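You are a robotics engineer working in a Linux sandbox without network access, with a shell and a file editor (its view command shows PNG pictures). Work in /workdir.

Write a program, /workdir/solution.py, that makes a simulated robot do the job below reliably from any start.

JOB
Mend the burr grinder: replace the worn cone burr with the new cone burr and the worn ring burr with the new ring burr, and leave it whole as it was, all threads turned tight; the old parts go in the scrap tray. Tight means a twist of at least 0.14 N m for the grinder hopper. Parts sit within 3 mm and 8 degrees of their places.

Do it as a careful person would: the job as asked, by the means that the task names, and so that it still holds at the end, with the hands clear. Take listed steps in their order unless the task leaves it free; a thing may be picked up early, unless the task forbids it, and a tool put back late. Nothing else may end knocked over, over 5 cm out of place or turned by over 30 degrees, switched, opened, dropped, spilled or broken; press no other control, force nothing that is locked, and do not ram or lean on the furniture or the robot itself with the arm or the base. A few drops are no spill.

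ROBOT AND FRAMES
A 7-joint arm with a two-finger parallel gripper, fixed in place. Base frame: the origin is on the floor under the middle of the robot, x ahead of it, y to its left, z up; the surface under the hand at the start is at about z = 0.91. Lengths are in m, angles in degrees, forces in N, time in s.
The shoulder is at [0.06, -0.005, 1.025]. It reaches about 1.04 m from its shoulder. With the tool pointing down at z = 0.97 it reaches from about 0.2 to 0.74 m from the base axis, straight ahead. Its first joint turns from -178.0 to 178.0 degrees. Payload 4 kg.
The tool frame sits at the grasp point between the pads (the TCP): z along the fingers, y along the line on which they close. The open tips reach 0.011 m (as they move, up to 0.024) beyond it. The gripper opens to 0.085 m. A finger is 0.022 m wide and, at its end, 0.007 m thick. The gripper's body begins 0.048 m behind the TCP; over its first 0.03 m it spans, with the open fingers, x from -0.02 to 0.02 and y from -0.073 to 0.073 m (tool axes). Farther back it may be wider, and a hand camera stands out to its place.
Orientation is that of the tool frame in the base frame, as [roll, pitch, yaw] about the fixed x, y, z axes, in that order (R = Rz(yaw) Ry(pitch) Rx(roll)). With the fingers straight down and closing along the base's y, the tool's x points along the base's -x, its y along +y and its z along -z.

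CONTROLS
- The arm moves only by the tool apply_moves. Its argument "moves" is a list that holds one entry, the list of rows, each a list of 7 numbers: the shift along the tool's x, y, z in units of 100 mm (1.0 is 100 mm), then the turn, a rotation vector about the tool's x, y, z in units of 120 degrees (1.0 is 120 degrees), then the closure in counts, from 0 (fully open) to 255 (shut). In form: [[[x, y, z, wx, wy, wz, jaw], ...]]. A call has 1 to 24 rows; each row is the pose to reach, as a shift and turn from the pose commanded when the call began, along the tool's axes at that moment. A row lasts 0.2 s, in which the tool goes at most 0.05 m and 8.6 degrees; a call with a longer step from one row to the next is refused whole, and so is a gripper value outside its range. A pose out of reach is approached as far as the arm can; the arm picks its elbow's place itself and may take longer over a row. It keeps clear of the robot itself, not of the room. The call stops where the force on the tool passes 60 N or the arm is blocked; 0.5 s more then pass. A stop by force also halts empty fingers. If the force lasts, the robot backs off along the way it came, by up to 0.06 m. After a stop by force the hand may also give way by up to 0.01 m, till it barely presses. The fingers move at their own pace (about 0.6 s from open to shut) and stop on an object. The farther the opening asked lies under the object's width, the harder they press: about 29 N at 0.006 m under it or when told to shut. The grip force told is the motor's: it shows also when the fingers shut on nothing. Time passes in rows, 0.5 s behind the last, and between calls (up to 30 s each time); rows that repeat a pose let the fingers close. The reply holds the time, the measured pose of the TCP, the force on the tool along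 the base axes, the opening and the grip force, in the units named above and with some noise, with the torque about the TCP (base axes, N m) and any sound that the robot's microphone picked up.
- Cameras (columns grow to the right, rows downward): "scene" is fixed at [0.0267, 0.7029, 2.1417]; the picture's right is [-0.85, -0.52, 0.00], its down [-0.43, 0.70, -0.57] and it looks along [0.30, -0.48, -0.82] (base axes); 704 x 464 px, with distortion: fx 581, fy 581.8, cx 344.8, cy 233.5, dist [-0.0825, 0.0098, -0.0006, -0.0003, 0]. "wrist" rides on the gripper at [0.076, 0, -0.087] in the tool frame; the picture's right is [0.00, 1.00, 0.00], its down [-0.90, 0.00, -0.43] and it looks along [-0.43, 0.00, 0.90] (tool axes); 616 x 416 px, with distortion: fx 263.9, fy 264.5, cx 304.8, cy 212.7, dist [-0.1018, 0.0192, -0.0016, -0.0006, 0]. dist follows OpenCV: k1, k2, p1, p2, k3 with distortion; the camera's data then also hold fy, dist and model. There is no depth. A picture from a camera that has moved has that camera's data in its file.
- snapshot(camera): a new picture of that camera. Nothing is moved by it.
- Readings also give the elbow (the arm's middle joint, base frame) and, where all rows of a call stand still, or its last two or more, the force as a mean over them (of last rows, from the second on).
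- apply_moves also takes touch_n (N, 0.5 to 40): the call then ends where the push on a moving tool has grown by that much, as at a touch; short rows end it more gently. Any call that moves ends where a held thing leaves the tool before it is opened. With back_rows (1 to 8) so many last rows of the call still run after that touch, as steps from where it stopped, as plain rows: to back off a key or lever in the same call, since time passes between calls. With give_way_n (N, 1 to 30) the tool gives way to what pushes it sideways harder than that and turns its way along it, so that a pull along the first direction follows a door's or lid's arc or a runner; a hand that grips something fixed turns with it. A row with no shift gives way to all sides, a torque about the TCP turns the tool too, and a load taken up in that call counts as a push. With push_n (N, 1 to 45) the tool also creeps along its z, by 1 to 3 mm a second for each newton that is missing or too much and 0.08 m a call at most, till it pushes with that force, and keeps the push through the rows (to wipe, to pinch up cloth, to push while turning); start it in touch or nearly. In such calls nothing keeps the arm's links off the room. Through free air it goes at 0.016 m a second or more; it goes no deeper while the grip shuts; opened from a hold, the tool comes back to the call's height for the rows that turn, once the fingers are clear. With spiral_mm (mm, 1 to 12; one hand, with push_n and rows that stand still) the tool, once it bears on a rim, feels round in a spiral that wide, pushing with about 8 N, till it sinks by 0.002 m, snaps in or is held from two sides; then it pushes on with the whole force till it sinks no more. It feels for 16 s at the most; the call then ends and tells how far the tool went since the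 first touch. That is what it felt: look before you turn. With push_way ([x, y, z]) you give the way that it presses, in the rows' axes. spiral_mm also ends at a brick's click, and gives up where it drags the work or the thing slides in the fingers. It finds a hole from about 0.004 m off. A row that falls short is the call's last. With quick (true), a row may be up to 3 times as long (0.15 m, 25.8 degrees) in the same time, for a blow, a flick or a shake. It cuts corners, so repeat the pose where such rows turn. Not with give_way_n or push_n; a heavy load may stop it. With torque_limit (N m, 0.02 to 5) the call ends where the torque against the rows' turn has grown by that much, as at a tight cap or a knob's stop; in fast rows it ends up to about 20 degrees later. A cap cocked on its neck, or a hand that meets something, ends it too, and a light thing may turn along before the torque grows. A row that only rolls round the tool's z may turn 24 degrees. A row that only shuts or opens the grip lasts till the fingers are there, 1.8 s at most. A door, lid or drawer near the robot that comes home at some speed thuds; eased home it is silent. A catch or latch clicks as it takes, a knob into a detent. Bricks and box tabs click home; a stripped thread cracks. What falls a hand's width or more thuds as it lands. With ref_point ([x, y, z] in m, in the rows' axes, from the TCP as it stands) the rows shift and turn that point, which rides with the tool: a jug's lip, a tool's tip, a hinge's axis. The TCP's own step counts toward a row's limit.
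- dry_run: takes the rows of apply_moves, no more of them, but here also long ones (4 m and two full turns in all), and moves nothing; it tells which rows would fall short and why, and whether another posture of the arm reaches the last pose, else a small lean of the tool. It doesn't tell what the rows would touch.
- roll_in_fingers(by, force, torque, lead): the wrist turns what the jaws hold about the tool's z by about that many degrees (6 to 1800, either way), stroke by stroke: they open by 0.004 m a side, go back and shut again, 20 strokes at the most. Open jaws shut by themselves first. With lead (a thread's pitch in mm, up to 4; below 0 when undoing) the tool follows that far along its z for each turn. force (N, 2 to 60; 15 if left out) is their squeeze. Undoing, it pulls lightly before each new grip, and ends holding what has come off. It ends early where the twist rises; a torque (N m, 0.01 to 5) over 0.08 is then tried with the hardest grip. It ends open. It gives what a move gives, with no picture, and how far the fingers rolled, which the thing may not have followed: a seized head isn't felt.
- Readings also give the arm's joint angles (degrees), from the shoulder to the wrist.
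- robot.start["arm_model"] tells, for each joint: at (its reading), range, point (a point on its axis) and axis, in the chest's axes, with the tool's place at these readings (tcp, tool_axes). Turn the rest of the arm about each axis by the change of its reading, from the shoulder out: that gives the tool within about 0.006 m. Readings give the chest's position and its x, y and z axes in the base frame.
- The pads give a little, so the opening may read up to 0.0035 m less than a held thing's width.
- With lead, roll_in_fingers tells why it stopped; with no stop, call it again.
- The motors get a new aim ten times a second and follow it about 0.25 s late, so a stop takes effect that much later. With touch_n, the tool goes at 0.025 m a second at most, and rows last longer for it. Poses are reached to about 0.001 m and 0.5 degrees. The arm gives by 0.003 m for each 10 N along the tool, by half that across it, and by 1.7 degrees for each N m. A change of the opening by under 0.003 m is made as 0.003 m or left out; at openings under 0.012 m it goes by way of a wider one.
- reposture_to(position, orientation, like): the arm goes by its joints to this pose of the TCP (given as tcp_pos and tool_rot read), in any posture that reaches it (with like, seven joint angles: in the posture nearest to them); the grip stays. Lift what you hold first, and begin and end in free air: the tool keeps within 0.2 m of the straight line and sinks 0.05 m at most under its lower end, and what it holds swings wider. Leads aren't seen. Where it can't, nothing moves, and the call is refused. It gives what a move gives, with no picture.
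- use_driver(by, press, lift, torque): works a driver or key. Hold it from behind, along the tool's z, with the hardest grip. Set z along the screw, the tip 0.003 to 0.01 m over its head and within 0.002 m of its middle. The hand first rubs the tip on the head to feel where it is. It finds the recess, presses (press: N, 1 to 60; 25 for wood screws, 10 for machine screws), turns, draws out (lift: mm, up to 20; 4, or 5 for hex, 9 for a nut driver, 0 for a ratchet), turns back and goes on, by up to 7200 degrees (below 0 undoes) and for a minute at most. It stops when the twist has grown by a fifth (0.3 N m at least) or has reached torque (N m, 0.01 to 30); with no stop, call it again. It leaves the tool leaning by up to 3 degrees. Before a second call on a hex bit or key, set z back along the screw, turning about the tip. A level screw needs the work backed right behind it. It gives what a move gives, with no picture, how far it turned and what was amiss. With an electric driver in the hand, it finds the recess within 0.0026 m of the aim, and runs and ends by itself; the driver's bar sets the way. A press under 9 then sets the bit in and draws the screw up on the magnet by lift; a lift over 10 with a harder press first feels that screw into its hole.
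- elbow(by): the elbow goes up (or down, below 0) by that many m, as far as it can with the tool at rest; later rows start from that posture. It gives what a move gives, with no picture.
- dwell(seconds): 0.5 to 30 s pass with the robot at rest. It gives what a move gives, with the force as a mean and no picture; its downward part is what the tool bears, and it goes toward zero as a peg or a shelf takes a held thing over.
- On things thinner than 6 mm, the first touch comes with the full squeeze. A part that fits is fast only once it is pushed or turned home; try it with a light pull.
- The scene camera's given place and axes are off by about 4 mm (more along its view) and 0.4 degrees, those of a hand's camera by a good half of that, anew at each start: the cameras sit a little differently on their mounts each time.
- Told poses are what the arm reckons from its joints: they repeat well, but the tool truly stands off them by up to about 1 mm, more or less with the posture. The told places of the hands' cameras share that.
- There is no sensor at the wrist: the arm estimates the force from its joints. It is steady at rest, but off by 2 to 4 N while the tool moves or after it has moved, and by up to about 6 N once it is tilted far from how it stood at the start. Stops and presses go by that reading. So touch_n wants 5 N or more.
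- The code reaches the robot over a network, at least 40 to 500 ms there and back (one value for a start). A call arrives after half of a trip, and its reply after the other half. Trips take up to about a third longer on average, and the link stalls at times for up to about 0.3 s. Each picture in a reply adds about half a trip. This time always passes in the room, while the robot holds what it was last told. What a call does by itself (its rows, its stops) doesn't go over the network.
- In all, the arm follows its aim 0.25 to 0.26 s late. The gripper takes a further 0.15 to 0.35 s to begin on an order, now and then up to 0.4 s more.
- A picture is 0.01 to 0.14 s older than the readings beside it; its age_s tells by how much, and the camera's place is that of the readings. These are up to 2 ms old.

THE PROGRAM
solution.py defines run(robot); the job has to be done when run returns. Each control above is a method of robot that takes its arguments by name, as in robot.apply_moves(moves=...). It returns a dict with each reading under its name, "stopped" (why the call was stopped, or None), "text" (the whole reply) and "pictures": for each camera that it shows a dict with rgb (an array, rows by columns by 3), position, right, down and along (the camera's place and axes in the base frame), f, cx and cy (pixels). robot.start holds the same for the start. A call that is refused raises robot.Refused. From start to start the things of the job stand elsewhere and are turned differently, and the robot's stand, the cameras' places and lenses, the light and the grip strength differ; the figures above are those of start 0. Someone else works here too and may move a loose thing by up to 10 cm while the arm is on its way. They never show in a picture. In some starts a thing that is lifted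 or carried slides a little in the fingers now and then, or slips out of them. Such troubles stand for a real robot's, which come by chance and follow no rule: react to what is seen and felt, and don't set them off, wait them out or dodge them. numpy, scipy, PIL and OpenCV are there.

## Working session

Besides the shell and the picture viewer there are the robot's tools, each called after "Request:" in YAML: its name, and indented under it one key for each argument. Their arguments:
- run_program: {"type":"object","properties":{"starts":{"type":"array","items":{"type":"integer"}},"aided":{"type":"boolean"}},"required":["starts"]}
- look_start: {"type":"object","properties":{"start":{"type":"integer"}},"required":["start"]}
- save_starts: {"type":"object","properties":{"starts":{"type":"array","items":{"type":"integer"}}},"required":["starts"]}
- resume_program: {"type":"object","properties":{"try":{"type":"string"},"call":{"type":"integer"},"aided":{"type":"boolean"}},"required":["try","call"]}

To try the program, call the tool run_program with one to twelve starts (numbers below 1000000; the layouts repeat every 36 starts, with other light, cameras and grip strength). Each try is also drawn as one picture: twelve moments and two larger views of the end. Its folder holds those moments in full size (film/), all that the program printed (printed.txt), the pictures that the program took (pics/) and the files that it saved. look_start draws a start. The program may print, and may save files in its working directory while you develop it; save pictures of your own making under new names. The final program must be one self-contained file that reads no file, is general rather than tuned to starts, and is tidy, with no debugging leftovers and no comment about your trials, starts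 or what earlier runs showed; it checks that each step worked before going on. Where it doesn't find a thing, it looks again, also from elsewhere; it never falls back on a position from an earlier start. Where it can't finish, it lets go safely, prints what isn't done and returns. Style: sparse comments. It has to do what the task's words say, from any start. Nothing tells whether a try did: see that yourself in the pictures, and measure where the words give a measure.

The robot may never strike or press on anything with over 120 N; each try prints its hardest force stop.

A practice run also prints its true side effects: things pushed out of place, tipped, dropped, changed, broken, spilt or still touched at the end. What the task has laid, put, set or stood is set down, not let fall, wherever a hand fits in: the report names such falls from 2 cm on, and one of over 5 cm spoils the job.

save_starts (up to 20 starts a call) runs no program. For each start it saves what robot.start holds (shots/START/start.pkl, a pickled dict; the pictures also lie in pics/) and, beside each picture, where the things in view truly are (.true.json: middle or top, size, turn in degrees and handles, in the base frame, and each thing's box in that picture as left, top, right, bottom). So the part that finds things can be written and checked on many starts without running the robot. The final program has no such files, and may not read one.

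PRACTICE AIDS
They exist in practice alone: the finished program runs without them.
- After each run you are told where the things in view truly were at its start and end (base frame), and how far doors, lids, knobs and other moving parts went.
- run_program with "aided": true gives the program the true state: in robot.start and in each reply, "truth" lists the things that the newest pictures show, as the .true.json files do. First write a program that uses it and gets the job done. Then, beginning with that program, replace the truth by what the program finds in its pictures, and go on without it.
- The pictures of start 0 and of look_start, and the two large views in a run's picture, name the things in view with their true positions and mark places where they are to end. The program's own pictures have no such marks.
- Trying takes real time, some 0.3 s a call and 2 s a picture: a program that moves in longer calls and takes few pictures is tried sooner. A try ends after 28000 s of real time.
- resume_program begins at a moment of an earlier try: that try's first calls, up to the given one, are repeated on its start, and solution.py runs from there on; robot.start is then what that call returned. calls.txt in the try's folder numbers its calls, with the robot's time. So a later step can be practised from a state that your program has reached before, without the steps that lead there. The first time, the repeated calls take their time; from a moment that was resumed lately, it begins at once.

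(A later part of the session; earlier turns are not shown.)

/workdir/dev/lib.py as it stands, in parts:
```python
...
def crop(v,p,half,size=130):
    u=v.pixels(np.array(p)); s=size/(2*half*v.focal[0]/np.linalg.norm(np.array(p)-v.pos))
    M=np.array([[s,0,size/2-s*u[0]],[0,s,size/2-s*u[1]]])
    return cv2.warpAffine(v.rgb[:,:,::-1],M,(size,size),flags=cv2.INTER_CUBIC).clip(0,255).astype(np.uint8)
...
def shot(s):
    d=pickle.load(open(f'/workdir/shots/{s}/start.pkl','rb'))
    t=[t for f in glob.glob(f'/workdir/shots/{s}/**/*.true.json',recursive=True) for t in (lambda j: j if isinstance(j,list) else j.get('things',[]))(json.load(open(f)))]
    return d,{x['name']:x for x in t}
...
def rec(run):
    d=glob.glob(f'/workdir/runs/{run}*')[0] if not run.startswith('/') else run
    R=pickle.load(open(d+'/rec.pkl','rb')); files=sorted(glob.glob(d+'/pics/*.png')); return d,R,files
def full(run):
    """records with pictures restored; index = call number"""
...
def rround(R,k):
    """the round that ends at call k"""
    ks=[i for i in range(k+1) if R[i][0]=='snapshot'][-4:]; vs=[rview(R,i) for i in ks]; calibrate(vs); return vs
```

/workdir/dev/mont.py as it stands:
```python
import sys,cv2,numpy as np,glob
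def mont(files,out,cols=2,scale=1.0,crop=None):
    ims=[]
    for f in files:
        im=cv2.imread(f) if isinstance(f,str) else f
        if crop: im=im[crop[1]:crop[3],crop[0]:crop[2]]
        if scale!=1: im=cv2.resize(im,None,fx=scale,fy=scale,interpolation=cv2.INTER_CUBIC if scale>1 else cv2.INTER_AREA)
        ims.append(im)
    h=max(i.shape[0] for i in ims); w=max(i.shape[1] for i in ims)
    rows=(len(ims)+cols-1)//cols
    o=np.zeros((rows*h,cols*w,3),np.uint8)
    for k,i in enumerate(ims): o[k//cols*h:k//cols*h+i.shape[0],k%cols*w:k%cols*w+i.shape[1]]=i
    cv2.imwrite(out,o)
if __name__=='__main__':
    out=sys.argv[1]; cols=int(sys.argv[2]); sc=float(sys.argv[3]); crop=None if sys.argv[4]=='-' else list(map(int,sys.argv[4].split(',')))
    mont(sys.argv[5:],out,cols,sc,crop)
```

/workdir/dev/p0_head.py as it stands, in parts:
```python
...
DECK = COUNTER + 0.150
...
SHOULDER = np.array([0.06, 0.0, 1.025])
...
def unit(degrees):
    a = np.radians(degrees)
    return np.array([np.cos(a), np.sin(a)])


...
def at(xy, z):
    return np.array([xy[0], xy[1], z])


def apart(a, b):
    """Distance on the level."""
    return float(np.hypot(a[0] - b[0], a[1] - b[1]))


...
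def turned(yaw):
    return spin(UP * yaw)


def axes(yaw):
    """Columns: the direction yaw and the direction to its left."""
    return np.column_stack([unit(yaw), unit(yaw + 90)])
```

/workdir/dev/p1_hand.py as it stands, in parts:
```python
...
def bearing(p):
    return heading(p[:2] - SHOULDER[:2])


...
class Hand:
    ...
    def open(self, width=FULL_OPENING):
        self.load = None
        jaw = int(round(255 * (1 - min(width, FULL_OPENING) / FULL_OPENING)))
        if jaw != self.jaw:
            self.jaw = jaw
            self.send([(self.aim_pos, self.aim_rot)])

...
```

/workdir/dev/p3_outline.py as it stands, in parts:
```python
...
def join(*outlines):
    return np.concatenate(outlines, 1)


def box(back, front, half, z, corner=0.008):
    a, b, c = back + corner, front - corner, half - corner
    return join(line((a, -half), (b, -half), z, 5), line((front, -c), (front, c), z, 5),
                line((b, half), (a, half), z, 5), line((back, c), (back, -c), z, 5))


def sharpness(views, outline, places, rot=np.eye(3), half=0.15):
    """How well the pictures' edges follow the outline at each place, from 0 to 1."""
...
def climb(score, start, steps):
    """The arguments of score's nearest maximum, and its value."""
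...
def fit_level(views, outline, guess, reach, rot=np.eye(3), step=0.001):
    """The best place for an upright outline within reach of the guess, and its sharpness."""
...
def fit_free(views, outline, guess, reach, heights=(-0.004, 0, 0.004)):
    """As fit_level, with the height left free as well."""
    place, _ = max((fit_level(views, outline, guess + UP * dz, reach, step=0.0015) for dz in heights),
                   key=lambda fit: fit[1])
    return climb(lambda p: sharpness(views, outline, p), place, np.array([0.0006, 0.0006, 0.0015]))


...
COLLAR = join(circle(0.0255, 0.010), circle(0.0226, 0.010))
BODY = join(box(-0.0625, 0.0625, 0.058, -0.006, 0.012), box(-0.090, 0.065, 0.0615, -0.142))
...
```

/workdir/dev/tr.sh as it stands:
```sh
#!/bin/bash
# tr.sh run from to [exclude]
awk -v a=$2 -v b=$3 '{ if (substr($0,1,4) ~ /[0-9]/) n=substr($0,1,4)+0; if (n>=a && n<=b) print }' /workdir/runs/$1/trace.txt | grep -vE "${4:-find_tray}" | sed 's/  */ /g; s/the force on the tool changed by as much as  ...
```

```bash
cd /workdir && python - <<'E'
exec(open('dev/lib.py').read())
d,R,f=rec('019_start16')
for k,(n,kw,r) in list(enumerate(R))[216:232]:
    if 'tcp_pos' in r and n!='snapshot': print(k,len(kw['moves'][0]),r['tcp_pos'],r['tool_rot'],r['joint angles'],(r.get('stopped') or '')[:80])
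print(R[220][2]['text'][:900])
print([ (j['range']) for j in R[0][2]['arm_model']['joints']] if 'joints' in R[0][2]['arm_model'] else R[0][2]['arm_model'])
for s in range(36):
    try: d,t=shot(s)
    except Exception as e: continue
    g=t.get('burr grinder'); p=np.array(d['tcp_pos'])
    o=''
    if g:
        ax=np.array(g['centre'][:2])+0.0125*unit(g['yaw']+90); A=axes(g['yaw']+90)
        o=('hand G',(p[:2]-ax)@A,'sh G',(SHOULDER[:2]-ax)@A,'r %.2f b %.0f'%(apart(ax,SHOULDER),bearing(ax)))
    print(s,d['joint angles'][:3],d['joint angles'][6],'r %.2f b %.0f'%(apart(p,SHOULDER),bearing(p)),*o)
E
cat runs/014_start0/printed.txt | head -20
```

```text
216 6 [0.2472, 0.1515, 0.9375] [179.7, 32.0, -84.3] [-0.6, 1.1, 3.1, 140.3, -41.1, 52.8, -51.0] 
217 1 [0.2474, 0.151, 0.9388] [179.8, 32.1, -84.3] [-0.7, 0.9, 3.2, 140.2, -41.0, 53.0, -51.0] 
218 3 [0.2471, 0.1505, 0.9931] [179.8, 31.9, -84.2] [-0.7, -6.6, 2.7, 133.1, -35.1, 64.1, -62.1] 
219 21 [0.2463, 0.1763, 1.012] [-179.9, -28.3, -7.7] [27.1, -13.0, -39.8, 128.5, 23.0, 55.7, -86.5] 
220 15 [0.2455, 0.1855, 1.0138] [179.9, -47.0, 16.1] [20.1, -32.0, -45.7, 145.0, 26.7, 29.3, -71.5] 
221 8 [0.2447, 0.1865, 1.0145] [179.9, -47.5, 16.2] [19.6, -32.5, -46.6, 145.0, 26.7, 29.2, -72.0] 
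222 8 [0.2446, 0.1867, 1.0156] [179.8, -47.5, 16.2] [20.2, -32.2, -46.4, 144.8, 27.4, 29.7, -72.8] 
223 8 [0.245, 0.1873, 1.0161] [179.7, -48.1, 16.3] [20.3, -32.1, -47.2, 145.1, 29.2, 29.6, -75.3] 
224 7 [0.2444, 0.1881, 1.0174] [179.7, -48.2, 16.3] [21.0, -31.8, -47.2, 144.8, 29.7, 30.2, -76.1] 
225 7 [0.2438, 0.1886, 1.0186] [179.5, -48.8, 16.4] [22.0, -31.5, -47.9, 144.9, 31.9, 30.9, -79.2] 
226 21 [0.2441, 0.19, 1.0151] [179.5, -48.8, 16.4] [21.4, -30.6, -49.3, 145.2, 33.7, 30.5, -81.9] 
227 21 [0.243, 0.191, 1.012] [179.0, -48.4, 16.7] [20.6, -30.0, -50.7, 145.1, 34.0, 30.7, -82.8] 
228 21 [0.2429, 0.1929, 1.0092] [179.0, -48.3, 16.2] [20.0, -29.0, -52.8, 145.1, 35.8, 31.1, -86.2] 
229 1 [0.2429, 0.1928, 1.0092] [179.0, -48.3, 16.2] [20.0, -29.0, -52.7, 145.1, 35.8, 31.1, -86.2] 
230 3 [0.2219, 0.1879, 1.0281] [179.2, -48.4, 16.3] [43.1, -24.6, -45.7, 142.2, 40.6, 47.2, -98.6] 
clock: 519.7
tcp_pos: [0.2455, 0.1855, 1.0138]
tool_rot: [179.9, -47.0, 16.1]
contact_force: [-1.6, 0.2, -1.5]
ft_torque: [-0.3, -0.22, -0.07]
grip_width: 0.0139
finger_force: 24.0
joint angles: [20.1, -32.0, -45.7, 145.0, 26.7, 29.3, -71.5]
elbow: [-0.151, -0.0849, 1.379]
out of reach, approached as far as the arm can: row 8 (row 8: joint 4 at its end (1 is at the shoulder); short by 0.002 m and 7.0 degrees)
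joints allow a turn about the tool's z of: [180.0, -280.0]
chest position: [-0.0, -0.0002, 1.0249]
chest axes: [[1.0, 0.0, 0.0], [0.0, 1.0, 0.0], [0.0, 0.0, 1.0]]
{'at': [1.95, 17.71, 23.79, 70.93, -7.11, 92.65, -159.52], 'range': [[-175.0, 175.0], [-126.0, 126.0], [-175.0, 175.0], [2.0, 145.0], [-175.0, 175.0], [-117.0, 117.0], [-175.0, 175.0]], 'point': [[0.06, 0.0, -0.1284], [0.0602, -0.0054, 0.0], [0.1244, -0.0096, 0.2004], [0.1906, -0.0015, 0.4], [0.3878, -0.0684, 0.4093], [0.487, -0.1053, 0.4144], [0.4874, -0.1051, 0.2469]], 'axis': [[0.0, 0.0, 1.0], [-0.0341, 0.9994, 0.0], [-0.304, -0.0104, -0.9526], [0.3529, 0.9276, -0.1227], [-0.9357, 0.3496, -0.0481], [0.3499, 0.9368, 0.0009], [-0.002, -0.0002, 1.0]], 'slides': [False, False, False, False, False, False, False], 'tcp': [0.4877, -0.105, 0.1049], 'tool_axes': [[-1.0, 0.0, -0.002], [0.0, 1.0, 0.0002], [0.002, 0.0002, -1.0]]}
0 [-3.3, 17.9, 24.0] -154.1 r 0.44 b -19 hand G [-0.02 -0.19] sh G [-0.44 -0.05] r 0.44 b 6
1 [-29.3, 24.4, -52.4] 161.2 r 0.44 b 2 hand G [0.05 0.02] sh G [-0.39 -0.  ] r 0.39 b 0
2 [7.2, 17.9, 26.8] -161.9 r 0.44 b -11 hand G [ 0.04 -0.18] sh G [-0.39 -0.1 ] r 0.40 b 14
3 [2.3, 17.8, 25.9] -157.9 r 0.44 b -15 hand G [-0.07 -0.21] sh G [-0.49 -0.1 ] r 0.50 b 12
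4 [-109.6, -36.1, -64.0] -138.9 r 0.31 b 8 hand G [-0.08 -0.01] sh G [-0.39 -0.05] r 0.39 b 7
5 [112.4, -29.4, 68.9] 137.6 r 0.31 b 6 hand G [-0.23 -0.02] sh G [-0.54 -0.05] r 0.54 b 5
6 [24.2, -0.3, -6.1] 149.6 r 0.31 b 31 hand G [-0.21 -0.22] sh G [-0.51 -0.14] r 0.53 b 61
7 [5.6, 18.0, 27.1] -159.9 r 0.44 b -12 hand G [ 0.04 -0.2 ] sh G [-0.39 -0.1 ] r 0.40 b 14
8 [89.7, -17.5, 75.2] 165.2 r 0.31 b -6 hand G [-0.16  0.19] sh G [-0.41 -0.01] r 0.41 b -44
9 [-110.6, -37.0, -63.3] -137.4 r 0.31 b 8 hand G [-0.22  0.34] sh G [-0.41  0.09] r 0.42 b -58
10 [-16.0, 22.3, -44.2] 155.0 r 0.44 b 12 hand G [-0.06 -0.01] sh G [-0.49 -0.1 ] r 0.50 b 12
11 [2.7, 18.0, 27.4] -156.9 r 0.44 b -15 hand G [-0.08  0.26] sh G [-0.46  0.04] r 0.46 b -50
12 [-113.2, -26.9, -72.0] -140.8 r 0.31 b -1 hand G [-0.18  0.04] sh G [-0.49  0.05] r 0.49 b -6
13 [111.8, -32.4, 67.0] 137.0 r 0.31 b 3 hand G [-0.13  0.01] sh G [-0.44 -0.  ] r 0.44 b 0
14 [1.6, 17.8, 24.7] -158.3 r 0.44 b -15 hand G [ 0.04 -0.21] sh G [-0.39 -0.1 ] r 0.40 b 14
15 [-7.0, 19.1, -26.0] 162.6 r 0.44 b 10 hand G [-0.15 -0.24] sh G [-0.51  0.01] r 0.51 b 44
16 [2.0, 17.7, 23.8] -159.5 r 0.44 b -14 hand G [ 0.04 -0.21] sh G [-0.39 -0.1 ] r 0.40 b 14
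17 [81.2, -7.3, 73.3] 171.9 r 0.31 b 0 hand G [-0.13  0.  ] sh G [-0.44 -0.  ] r 0.44 b 0
18 [-0.4, 17.9, 25.7] -155.4 r 0.44 b -17 hand G [ 0.03 -0.18] sh G [-0.39 -0.05] r 0.39 b 7
19 [-28.4, 24.3, -52.0] 160.6 r 0.44 b 3 hand G [0.05 0.02] sh G [-0.39 -0.  ] r 0.39 b 0
20 [-19.0, 22.5, -45.1] 157.3 r 0.44 b 9 hand G [-0.11 -0.03] sh G [-0.54 -0.1 ] r 0.55 b 10
21 [78.2, -7.0, 73.6] 175.1 r 0.31 b -3 hand G [-0.13  0.03] sh G [-0.44  0.05] r 0.44 b -6
22 [5.1, 17.9, 26.2] -160.3 r 0.44 b -12 hand G [ 0.04 -0.19] sh G [-0.39 -0.1 ] r 0.40 b 14
23 [65.8, 32.8, 117.9] -130.4 r 0.31 b -4 hand G [-0.08  0.03] sh G [-0.39  0.05] r 0.39 b -7
24 [-1.4, 17.6, 18.9] -160.7 r 0.44 b -14 hand G [-0.01 -0.21] sh G [-0.44 -0.1 ] r 0.45 b 13
25 [-107.2, -31.4, -68.1] -144.0 r 0.31 b 7 hand G [-0.08 -0.01] sh G [-0.39 -0.05] r 0.39 b 7
26 [113.4, -32.3, 67.1] 135.5 r 0.31 b 4 hand G [-0.18 -0.03] sh G [-0.49 -0.05] r 0.49 b 6
27 [5.4, 18.1, 27.8] -159.1 r 0.44 b -13 hand G [ 0.04 -0.2 ] sh G [-0.39 -0.1 ] r 0.40 b 14
28 [-57.7, 37.8, -112.7] 129.5 r 0.31 b 3 hand G [-0.08  0.02] sh G [-0.39 -0.  ] r 0.39 b 0
29 [-19.3, 24.0, -51.3] 152.1 r 0.44 b 12 hand G [ 0.04 -0.01] sh G [-0.39 -0.11] r 0.40 b 14
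30 [-5.6, 18.9, -24.4] 162.6 r 0.44 b 11 hand G [0.04 0.03] sh G [-0.39 -0.05] r 0.39 b 7
31 [-13.4, 20.8, -37.2] 158.7 r 0.44 b 11 hand G [0.04 0.03] sh G [-0.39 -0.05] r 0.39 b 7
32 [-127.5, -43.0, -58.1] -118.0 r 0.31 b -4 hand G [-0.27  0.15] sh G [-0.51 -0.06] r 0.51 b -38
33 [107.0, -27.2, 70.3] 144.0 r 0.31 b 2 hand G [-0.13  0.01] sh G [-0.44 -0.  ] r 0.44 b 0
34 [-7.3, 0.0, -0.7] -173.4 r 0.31 b -6 hand G [-0.13  0.02] sh G [-0.44  0.05] r 0.44 b -6
35 [1.6, 17.6, 22.6] -160.2 r 0.44 b -13 hand G [-0.13  0.27] sh G [-0.51  0.04] r 0.51 b -50
{'stopped': None, 'text': 'would fall short: row 2, 3 (row 2: joint 6 at its end (1 is at the shoulder); short by 0.001 m and 46.0 degrees; another posture of the arm reaches the last pose)', 'would fall short': 'row 2, 3 (row 2: joint 6 at its end (1 is at the shoulder); short by 0.001 m and 46.0 degrees; another posture of the arm reaches the last pose)', 'truth': [{'name': 'new cone burr', 'centre': [0.613, 0.224, 0.932], 'size': [0.024, 0.028, 0.044], 'yaw': 148.0, 'tilt': 0, 'foot_top_z': [0.91, 0.954]}, {'name': 'new ring burr', 'centre': [0.346, 0.291, 0.925], 'size': [0.051, 0.044, 0.026], 'yaw': -118.0, 'tilt': 7, 'foot_top_z': [0.91, 0.941]}, {'name': 'grinder hopper', 'centre': [0.5, 0.05, 1.099], 'size': [0.059, 0.059, 0.078], 'yaw': -90.0, 'tilt': 0, 'foot_top_z': [1.06, 1.138]}, {'name': 'scrap tray', 'top': [0.463, -0.139, 0.914], 'size': [0.134, 0.114], 'yaw': -113.0}, {'name': 'scrap tray', 'centre': [0.463, -0.139, 0.924], 'size': [0.14, 0.12, 0.028], 'yaw': -113.0, 'tilt': 0, 'foot_top_z': [0.91, 0.938]}, {'name': 'burr grinder', 'centre': [0.488, 0.05, 0.994], 'size': [0.124, 0.155, 0.168], 'yaw': -90.0, 'tilt': 0, 'foot_top_z': [0.91, 1.078]}, {'name': 'grinder leaflet', 'centre': [0.71, -0.055, 1.043],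 'size': [0.42, 0.193, 0.265], 'yaw': -96.0, 'tilt': 0, 'foot_top_z': [0.91, 1.175]}], 'pictures': {}}
{'stopped': None, 'text': 'would fall short: row 2, 3, 4 (row 2: joint 6 at its end (1 is at the shoulder); short by 0.361 m and 1.0 degrees; another posture of the arm reaches the last pose)', 'would fall short': 'row 2, 3, 4 (row 2: joint 6 at its end (1 is at the shoulder); short by 0.361 m and 1.0 degrees; another posture of the arm reaches the last pose)', 'truth': [{'name': 'new cone burr', 'centre': [0.613, 0.224, 0.932], 'size': [0.024, 0.028, 0.044], 'yaw': 148.0, 'tilt': 0, 'foot_top_z': [0.91, 0.954]}, {'name': 'new ring burr', 'centre': [0.346, 0.291, 0.925], 'size': [0.051, 0.044, 0.026], 'yaw': -118.0, 'tilt': 7, 'foot_top_z': [0.91, 0.941]}, {'name': 'grinder hopper', 'centre': [0.5, 0.05, 1.099], 'size': [0.059, 0.059, 0.078], 'yaw': -90.0, 'tilt': 0, 'foot_top_z': [1.06, 1.138]}, {'name': 'scrap tray', 'top': [0.463, -0.139, 0.914], 'size': [0.134, 0.114], 'yaw': -113.0}, {'name': 'scrap tray', 'centre': [0.463, -0.139, 0.924], 'size': [0.14, 0.12, 0.028], 'yaw': -113.0, 'tilt': 0, 'foot_top_z': [0.91, 0.938]}, {'name': 'burr grinder', 'centre': [0.488, 0.05, 0.994], 'size': [0.124, 0.155, 0.168], 'yaw': -90.0, 'tilt': 0, 'foot_top_z': [0.91, 1.078]}, {'name': 'grinder leaflet', 'centre': [0.71, -0.055, 1.043], 'size': [0.42, 0.193, 0.265], 'yaw': -96.0, 'tilt': 0, 'foot_top_z': [0.91, 1.175]}], 'pictures': {}}
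dict_keys(['at', 'range', 'point', 'axis', 'slides', 'tcp', 'tool_axes'])
```

```bash
cd /workdir && grep -n "SOUND\|!!" runs/019_start23/trace.txt | cut -c1-160; dev/tr.sh 019_start23 66 135 'find_tray' 190 | head -50
```

```text
40:  83  223.5   !! SOUND thud
41:  83  223.5   !! Mishap in cross: a part slipped out of the fingers
64: 125  329.1     !! MOVED grinder leaflet [0.656, -0.152, 1.043] -96.0 -> [0.663, -0.153, 1.043] -95.0
 66 192.2 cross: G[0.1, -0.2] z1128.1 twist 177  w68.4 wall 98 j1 -4 j3 4
 69 196.9 take: G[-0.1, -0.3] z1093.8 twist 177 tilt [0, 0] w43.2 load [-0.0, -0.0, 33.8]
 71 202.1 cross: G[-21.8, -169.7] z997.3 twist 120  w43.2 wall 100 j1 -15 j3 22
 72 202.1 tray_under: True
 73 205.9 . {'touch_n': 6} row 12: the force on the tool changed by as much as was asked; t [424.8, -219.1, 947.8] 
 73 205.9 lower: True G[-22.0, -169.5] z947.8 twist 120  w43.2 miss 0.0
 75 208.7 scrap worn cone burr 
 75 208.7 take worn cone burr
 78 215.2 cross: G[0.0, 0.6] z1141.8 twist 177  w38.4 wall 98 j1 -4 j3 4
 81 219.4 take: G[0.3, -0.0] z1110.0 twist 177 tilt [0, 0] w13.6 load [-0.3, -0.1, 50.0]
 83 223.5 . {} row 8: the held thing left the tool; the commanded pose is now t [457.0, -154.4, 1079.4] 
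 83 223.5 !! SOUND thud
 83 223.5 !! Mishap in cross: a part slipped out of the fingers
 83 223.5 recover
 85 226.5 scrap worn cone burr 
 85 226.5 find worn cone burr
 87 231.8 cross: G[-0.1, 0.3] z1170.5 twist 315  w84.8 wall 150 j1 -18 j3 -14
 94 242.9 survey: at G[0.1, 0.3] z1170 
 new ring burr [361.7, 188.2, 923.0] tilt 0>0 sc 1.80 steady err [2.7, -0.8, -4.0] true tilt 0 yaw -121.0
 hopper [499.3, 125.4, 949.0] tilt 0>0 sc 1.65 steady err [1.3, -1.6, 0.0] true tilt 0 yaw 52.0
 95 252.8 cross: G[0.1, 0.1] z1170.2 twist 45  w84.8 wall 136 j1 7 j3 19
 102 263.9 survey: at G[0.1, -0.0] z1170 
 new ring burr [362.2, 189.4, 923.0] tilt 0>0 sc 1.80 steady err [3.2, 0.4, -4.0] true tilt 0 yaw -121.0
 103 273.8 cross: G[29.9, -160.2] z1169.5 twist 315  w84.8 wall 61 j1 -30 j3 -6
 110 285.1 survey: at G[29.9, -159.8] z1170 
 worn cone burr [534.2, -199.5, 920.0] tilt 98>-49 sc 0.61 err [0.2, -0.5, -0.0] true tilt 98 yaw 46.0
 111 293.1 cross: G[86.8, -148.3] z1169.9 twist 45  w84.8 wall 76 j1 -6 j3 42
 119 305.8 survey: at G[87.3, -148.0] z1105 
 worn cone burr [534.0, -197.9, 921.4] tilt 102>-53 sc 0.62 err [0.0, 1.1, 1.4] true tilt 98 yaw 46.0
 119 305.8 take worn cone burr
 122 321.8 cross: G[91.8, -151.9] z1105.2 twist 150 tilt [0.0, 20.0] w38.4 wall 51 j1 -2 j3 20
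 125 329.1 !! MOVED grinder leaflet [0.656, -0.152, 1.043] -96.0 -> [0.663, -0.153, 1.043] -95.0
 126 330.7 take: G[91.5, -151.8] z938.4 twist 150 tilt [0, 20] w14.0 load [-31.4, -0.0, 1.6]
 128 334.7 cross: G[-4.8, -229.5] z994.4 twist 219  w14.0 wall 100 j1 -40 j3 -5
 129 334.7 tray_under: True
 130 338.6 . {'touch_n': 6} row 13: the force on the tool changed by as much as was asked; t [440.7, -280.0, 944.2] 
 130 338.6 lower: True G[-4.9, -230.1] z944.2 twist 219 tilt [0, 0] w14.0 miss -0.8
 132 341.5 fit_cone
 132 341.5 find new cone burr
 135 350.5 cross: G[-112.2, 106.3] z1170.1 twist 315  w85.2 wall 211 j1 -22 j3 -30
```

```bash
cd /workdir && grep -n "fit_ring" runs/019_start12/trace.txt | head; awk '/fit_ring/{f=1} f' runs/019_start12/trace.txt | grep -vE "find_tray|cross" | sed 's/  */ /g' | cut -c1-170 | head -70
```

```text
68: 137  310.3 fit_ring
90: 170  373.3   !! Mishap in fit_ring: the new ring burr does not find its slots
97: 177  386.7 fit_ring
117: 207  444.0   !! Mishap in fit_ring: the new ring burr does not find its slots
123: 211  451.3 fit_ring
150: 249  526.4   !! Mishap in fit_ring: the new ring burr does not find its slots
157: 256  539.9 fit_ring
 137 310.3 fit_ring
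 137 310.3 find new ring burr
 146 324.9 survey: at G[46.1, 278.8] z1104 
 new ring burr [602.4, 230.9, 923.0] tilt 0>0 sc 1.79 steady err [-0.6, 0.9, 0.0] true tilt 0 yaw -33.0
 146 324.9 take new ring burr
 153 343.6 take: G[45.8, 281.1] z944.1 twist 177 tilt [0, 0] w43.6 load [0.4, -0.0, 34.1]
 161 354.8 . apply_moves {'touch_n': 5} row 4: the force on the tool changed by as much as was asked; th [550.7, -49.4, 1104.1] 
 162 354.8 onto_seat: G[0.7, -0.3] z1104.1 twist 290 tilt [0.0, 0.0] w43.6 h 10.0 true: off [0.5, 0.0] h 10.0 tilt 0 yaw 50.0
 163 357.3 press: (5, 8, -12, 0.0007) z 1104.0 yaw 272.3 f [-1.7, -2.5, 4.3] t [0.18, -0.21, 0.06]
 164 359.6 press: (5, 8, -12, 0.0007) z 1104.0 yaw 260.3 f [-1.0, -1.9, 5.2] t [0.24, -0.29, 0.18]
 165 361.9 press: (5, 8, -12, 0.0007) z 1104.0 yaw 248.3 f [-1.5, -2.3, 6.0] t [0.22, -0.09, 0.01]
 166 364.1 press: (5, 8, -12, 0.0007) z 1104.0 yaw 236.3 f [-0.5, -1.4, 5.8] t [0.17, -0.11, 0.06]
 167 366.4 press: (5, 8, -12, 0.0007) z 1104.0 yaw 224.3 f [0.5, -1.7, 3.5] t [0.12, -0.04, 0.13]
 168 368.6 press: (5, 8, -12, 0.0007) z 1103.9 yaw 212.3 f [-0.2, -1.7, 2.2] t [0.23, -0.27, -0.08]
 169 370.6 . apply_moves {'push_n': 5, 'torque_limit': 0.3} row 7: the torque grew by the amount asked; the commanded pose i [550.4, -49.5, 1103.9] 
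 169 370.6 press: (5, 8, -12, 0.0007) z 1103.9 yaw 204.1 f [-1.2, -1.7, 3.0] t [0.29, -0.14, 0.13]
 170 373.3 press: (8, 10) z 1103.9 yaw 204.1 f [-0.8, -1.7, 7.1] t [0.3, -0.09, 0.13]
 170 373.3 work_in: None G[0.6, -0.3] z1103.9 twist 210 tilt [0.0, 0.0] w43.1 h 9.8
 170 373.3 !! Mishap in fit_ring: the new ring burr does not find its slots
 170 373.3 recover
 170 373.3 set_aside
 174 382.0 . apply_moves {'touch_n': 6} row 8: the force on the tool changed by as much as was asked; th [390.0, 101.7, 943.7] 
 174 382.0 lower: True G[-163.3, 147.2] z943.7 twist 180 tilt [0.0, -0.0] w43.1 miss -0.4
 176 384.5 set_aside: G[-163.6, 146.8] z998.7 twist 180 tilt [0.0, -0.0] w58.7
 177 386.7 fit_ring
 177 386.7 find new ring burr
 187 403.8 survey: at G[-162.8, 146.9] z1105 
 new ring burr [390.6, 101.8, 923.0] tilt 0>0 sc 1.75 steady err [-0.4, 0.8, 0.0] true tilt 0 yaw -38.0
 hopper [352.6, -64.2, 949.0] tilt 0>0 sc 1.59 steady err [-1.4, 1.8, 0.0] true tilt 0 yaw 23.0
 187 403.8 take new ring burr
 194 421.4 take: G[-163.0, 147.2] z943.9 twist 183 tilt [0, 0] w43.1 load [0.2, -0.0, 33.9]
 201 431.1 . apply_moves {'touch_n': 5} row 2: the force on the tool changed by as much as was asked; th [550.1, -50.0, 1113.7] 
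 202 431.1 onto_seat: G[0.1, -0.9] z1113.7 twist 290 tilt [0.0, 0.0] w43.1 h 19.8 true: off [-0.5, -1.0] h 10.0 tilt 0 yaw 48.0
 203 433.6 press: (5, 8, -12, 0.0007) z 1113.8 yaw 272.3 f [-1.5, -1.7, 3.6] t [0.26, -0.38, -0.07]
 204 436.6 press: (5, 8, -12, 0.0007) z 1113.8 yaw 260.3 f [1.0, -1.6, 3.3] t [0.4, 0.05, 0.15]
 205 438.9 press: (5, 8, -12, 0.0007) z 1113.7 yaw 248.3 f [-2.6, -1.8, 3.1] t [0.2, -0.36, -0.1]
 206 441.3 . apply_moves {'push_n': 5, 'torque_limit': 0.3} row 5: the torque grew by the amount asked; the commanded pose i [550.9, -49.6, 1113.4] 
 206 441.3 press: (5, 8, -12, 0.0007) z 1113.4 yaw 241.6 f [-1.0, 0.1, 3.1] t [0.05, -0.18, 0.28]
 207 444.0 press: (8, 10) z 1113.4 yaw 241.6 f [-0.5, -0.6, 7.0] t [0.06, 0.02, 0.24]
 207 444.0 work_in: None G[-0.1, -0.3] z1113.4 twist 247 tilt [0.0, 0.0] w43.1 h 19.5
 207 444.0 !! Mishap in fit_ring: the new ring burr does not find its slots
 207 444.0 recover
 207 444.0 set_aside
 209 448.0 . apply_moves {} row 11: the held thing left the tool; the commanded pose is now [405.6, 92.0, 1003.7] 
 209 448.0 recover
 211 451.3 fit_ring
 211 451.3 find new ring burr
 221 468.9 survey: at G[-162.4, 147.7] z1105 
 new ring burr [417.9, 88.1, 923.0] tilt 0>0 sc 1.77 steady err [-1.1, 1.1, 0.0] true tilt 0 yaw -16.0
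 hopper [353.9, -62.0, 949.0] tilt 0>0 sc 1.62 steady err [-0.1, 4.0, 0.0] true tilt 0 yaw 23.0
 221 468.9 take new ring burr
 228 486.5 take: G[-135.4, 134.5] z943.9 twist 176 tilt [0, 0] w44.0 load [0.3, -0.0, 33.9]
 236 497.3 . apply_moves {'touch_n': 5} row 4: the force on the tool changed by as much as was asked; th [549.8, -49.8, 1103.7] 
 237 497.3 onto_seat: G[-0.2, -0.7] z1103.7 twist 290 tilt [0.0, 0.0] w44.0 h 9.8 true: off [-0.5, 0.0] h 10.0 tilt 0 yaw 79.0
 238 500.2 press: (5, 8, -12, 0.0007) z 1103.7 yaw 272.3 f [-2.4, -2.4, 5.7] t [0.19, -0.26, -0.04]
 239 503.2 press: (5, 8, -12, 0.0007) z 1103.6 yaw 260.3 f [-1.1, -1.0, 4.0] t [0.12, -0.1, 0.2]
 240 505.5 press: (5, 8, -12, 0.0007) z 1103.5 yaw 248.3 f [1.4, -1.9, 3.8] t [0.22, 0.12, 0.15]
 241 507.7 press: (5, 8, -12, 0.0007) z 1103.5 yaw 236.3 f [0.9, -0.4, 2.7] t [0.1, 0.01, 0.12]
 242 510.0 press: (5, 8, -12, 0.0007) z 1103.4 yaw 224.3 f [-2.3, -2.3, 4.1] t [0.29, -0.45, 0.12]
 243 512.2 press: (5, 8, -12, 0.0007) z 1103.5 yaw 212.3 f [-1.4, -2.8, 3.8] t [0.5, -0.31, 0.12]
 244 514.5 press: (5, 8, -12, 0.0007) z 1103.4 yaw 200.3 f [-0.6, -3.8, 4.3] t [0.52, -0.43, 0.17]
 245 516.8 press: (5, 8, -12, 0.0007) z 1103.3 yaw 188.3 f [-2.4, -2.2, 1.7] t [0.25, -0.64, 0.05]
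 246 519.0 press: (5, 8, -12, 0.0007) z 1103.3 yaw 176.3 f [-0.4, -1.9, 2.1] t [0.36, -0.13, 0.09]
 247 521.7 press: (5, 8, -12, 0.0007) z 1103.2 yaw 164.3 f [-1.3, -1.8, 4.0] t [0.58, -0.09, 0.06]
 248 523.8 . apply_moves {'push_n': 5, 'torque_limit': 0.3} row 7: the torque grew by the amount asked; the commanded pose i [550.3, -50.1, 1103.1] 
 248 523.8 press: (5, 8, -12, 0.0007) z 1103.1 yaw 155.6 f [-0.3, -1.5, 1.4] t [0.17, -0.19, 0.28]
 249 526.4 press: (8, 10) z 1103.1 yaw 155.6 f [-2.4, -2.1, 7.6] t [0.14, -0.2, 0.28]
 249 526.4 work_in: None G[0.1, -0.8] z1103.1 twist 161 tilt [0.0, 0.0] w44.0 h 9.2
 249 526.4 !! Mishap in fit_ring: the new ring burr does not find its slots
 249 526.4 recover
```

```bash
cd /workdir && cat > /tmp/a.py <<'E'
exec(open('dev/lib.py').read())
import re
ims=[]
for s in (4,7,9,11,12,13,14,23,28,32):
    run=f'019_start{s}'; R=full(run)
    ks=[int(l[:4]) for l in open(f'runs/{run}/trace.txt') if 'look_at_seat' in l]
    for k in ks[:3]:
        vs=rround(R,k); g=vs[0].truth['burr grinder']; ax=np.array(g['centre'][:2])+0.0125*unit(g['yaw']+90)
        f,sh=fit_free(vs,COLLAR,at(ax+[0.003,-0.004],DECK),0.012)
        f2,sh2=fit_free(vs,COLLAR[:,:24],at(ax+[0.003,-0.004],DECK),0.012)
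        print(s,k,(f-at(ax,DECK))*1000,round(sh,2),(f2-at(ax,DECK))*1000,round(sh2,2))
        if k==ks[1]: ims.append(crop(vs[0],at(ax,DECK+0.02),0.05,240))
mont(ims,'v/a.png',5,1)
E
python /tmp/a.py
```

```text
4 70 [ 8.43 -6.13  0.95] 0.58 [ 1.13 -1.11  8.5 ] 0.69
4 176 [ 0.45 -2.3  -3.79] 0.51 [ 0.48 -2.83 -4.  ] 0.51
4 219 [-0.43  0.09  1.21] 0.53 [ 3.82 -4.37 -0.03] 0.53
7 61 [0.29 0.2  2.46] 0.6 [0.35 0.41 3.2 ] 0.63
7 149 [ 0.37 -0.01  0.68] 0.57 [ 0.38 -0.06  0.76] 0.52
7 200 [ 7.19 -5.41 -3.78] 0.52 [ 0.37 -0.24  3.04] 0.55
9 109 [ 0.08  0.43 -0.15] 0.62 [0.23 0.12 0.33] 0.66
9 177 [ 0.08  0.31 -3.36] 0.5 [ 1.92 -3.01 -4.22] 0.48
9 219 [-0.04 -0.24 -0.04] 0.55 [ 0.42 -0.07 -1.17] 0.57
11 58 [-1.28 -0.87  4.74] 0.64 [ 0.03 -1.28  3.81] 0.67
11 160 [-0.09 -2.56 -6.68] 0.52 [-0.32 -2.81 -6.54] 0.5
11 226 [-0.36 -0.69  1.94] 0.56 [-0.29 -0.39 -0.5 ] 0.58
12 69 [1.68 0.5  4.  ] 0.64 [2.66 1.2  2.26] 0.65
12 137 [ 1.2  -0.46 -8.15] 0.52 [ 3.06  0.54 -4.75] 0.5
12 310 [-0.34  0.4   0.1 ] 0.55 [-0.49  0.48  0.01] 0.57
13 73 [0.06 0.44 0.34] 0.63 [0.19 0.26 1.58] 0.67
13 136 [-0.8   0.32 -1.08] 0.58 [ 0.2  -2.82 -7.47] 0.54
14 58 [ 1.33 -0.6   5.95] 0.63 [ 1.34 -1.11  5.73] 0.68
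14 126 [-0.53 -0.03 -1.09] 0.56 [ 1.3  -0.79 -4.01] 0.49
14 173 [ 0.83 -1.01  5.45] 0.52 [-0.37 -0.01  1.48] 0.57
23 64 [ 0.24 -0.17  5.95] 0.63 [ 0.36 -0.45  4.09] 0.66
23 189 [ 2.17 -1.32 -4.94] 0.51 [  2.97  -2.18 -11.58] 0.52
23 229 [-0.09 -0.45  1.8 ] 0.54 [-0.22 -0.42  1.45] 0.55
28 60 [-0.55 -0.96  5.  ] 0.64 [-0.44 -0.88  4.67] 0.67
28 142 [ 0.41  0.35 -1.26] 0.53 [-0.26 -1.02 -5.39] 0.48
28 219 [-0.41  0.21  0.38] 0.54 [-0.37  0.38  0.  ] 0.56
32 70 [ 1.17 -9.96 -0.18] 0.59 [ 0.76 -1.22  5.58] 0.67
32 139 [ 2.7   0.7  -4.53] 0.53 [-1.36 -1.13 -3.19] 0.54
32 204 [-0.67 -0.23  4.38] 0.53 [-0.01  0.64  4.14] 0.55
```

View /workdir/v/a.png

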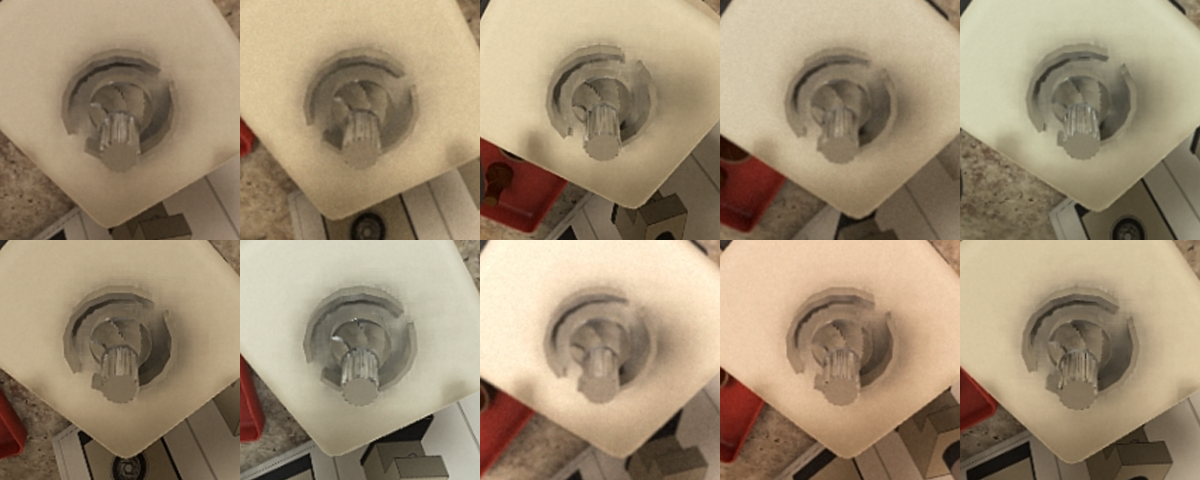

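```bash
cd /workdir && cat > /tmp/a.py <<'E'
exec(open('dev/lib.py').read())
TOP=box(-0.0625, 0.0625, 0.058, -0.006, 0.012)
for s in (4,7,9,11,12,13,14,23,28,32):
    run=f'019_start{s}'; R=full(run)
    ks=[int(l[:4]) for l in open(f'runs/{run}/trace.txt') if 'look_at_seat' in l]
    o=[]
    for k in ks[:2]:
        vs=rround(R,k); g=vs[0].truth['burr grinder']; ax=np.array(g['centre'][:2])+0.0125*unit(g['yaw']+90); yaw=g['yaw']+90
        for O in (TOP,BODY):
            f,sh=fit_level(vs,O,at(ax+[0.003,-0.004],DECK),0.012,turned(yaw+1),0.002)
            p,sh=climb(lambda p: sharpness(vs,O,p[:3],turned(p[3])),[*f,yaw+1],np.array([.0006,.0006,.0015,.7]))
            o.append('%s %.1f %.1f %.2f'%(np.round((p[:2]-ax)@axes(yaw)*1000,1),(p[2]-DECK)*1000,p[3]-yaw,sh))
    print(s,' | '.join(o))
E
python /tmp/a.py
```

```text
4 [1.1 0.3] 3.4 -0.2 0.55 | [1.1 0. ] 3.4 0.1 0.42 | [-3.8  0.5] 3.7 -0.2 0.58 | [1.3 0.5] 3.1 -0.1 0.41
7 [-2.6 -0.3] 2.2 0.5 0.61 | [-2.1 -0.1] 2.0 0.5 0.45 | [-2.9 -0.6] 1.5 0.4 0.59 | [-2.1 -0. ] 2.1 0.1 0.42
9 [-2.1  1.7] -2.6 0.1 0.61 | [-2.6  2. ] -2.0 1.0 0.42 | [-2.   0.7] -3.5 0.4 0.64 | [-2.   0.5] -3.5 0.3 0.45
11 [-1.9 -0.6] -0.7 0.1 0.68 | [-1.5 -0.5] -0.6 0.0 0.48 | [-1.8 -0.5] -1.0 0.2 0.68 | [-1.3 -0.6] -1.0 0.1 0.47
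12 [-1.4  1.3] -3.5 -0.2 0.69 | [-1.3  1.9] -2.9 -0.2 0.48 | [-2.4 -0.1] -2.8 -0.4 0.69 | [-2.3  1.7] -3.4 -0.3 0.50
13 [-2.1  0.4] -0.1 0.7 0.67 | [-1.2  0.4] -0.3 -0.1 0.50 | [-3.   0.3] -0.1 0.7 0.66 | [-1.2  0.1] -1.3 -0.1 0.51
14 [-2.  -0.8] 0.1 0.8 0.59 | [-2.   0.1] -0.2 0.6 0.44 | [-2.5 -0.3] -0.2 -0.0 0.61 | [-2. -0.] -0.2 0.3 0.43
23 [-2.2 -0.2] 0.0 -0.2 0.67 | [-1.8 -0.2] -0.2 -0.2 0.49 | [-2.3 -0.2] 0.0 -0.2 0.67 | [-2.  -0.2] -0.1 -0.2 0.48
28 [-2.5  0.4] -0.2 0.4 0.68 | [-2.1  0.4] -0.1 0.5 0.49 | [-1.6  0.2] -0.2 0.4 0.66 | [-0.8  0.1] -0.4 0.6 0.49
32 [0.9 0.5] 1.7 -0.3 0.58 | [1.  0.5] 1.7 -0.2 0.45 | [1.2 0.4] 1.2 -0.6 0.53 | [1.3 0.4] 1.3 0.0 0.44
```

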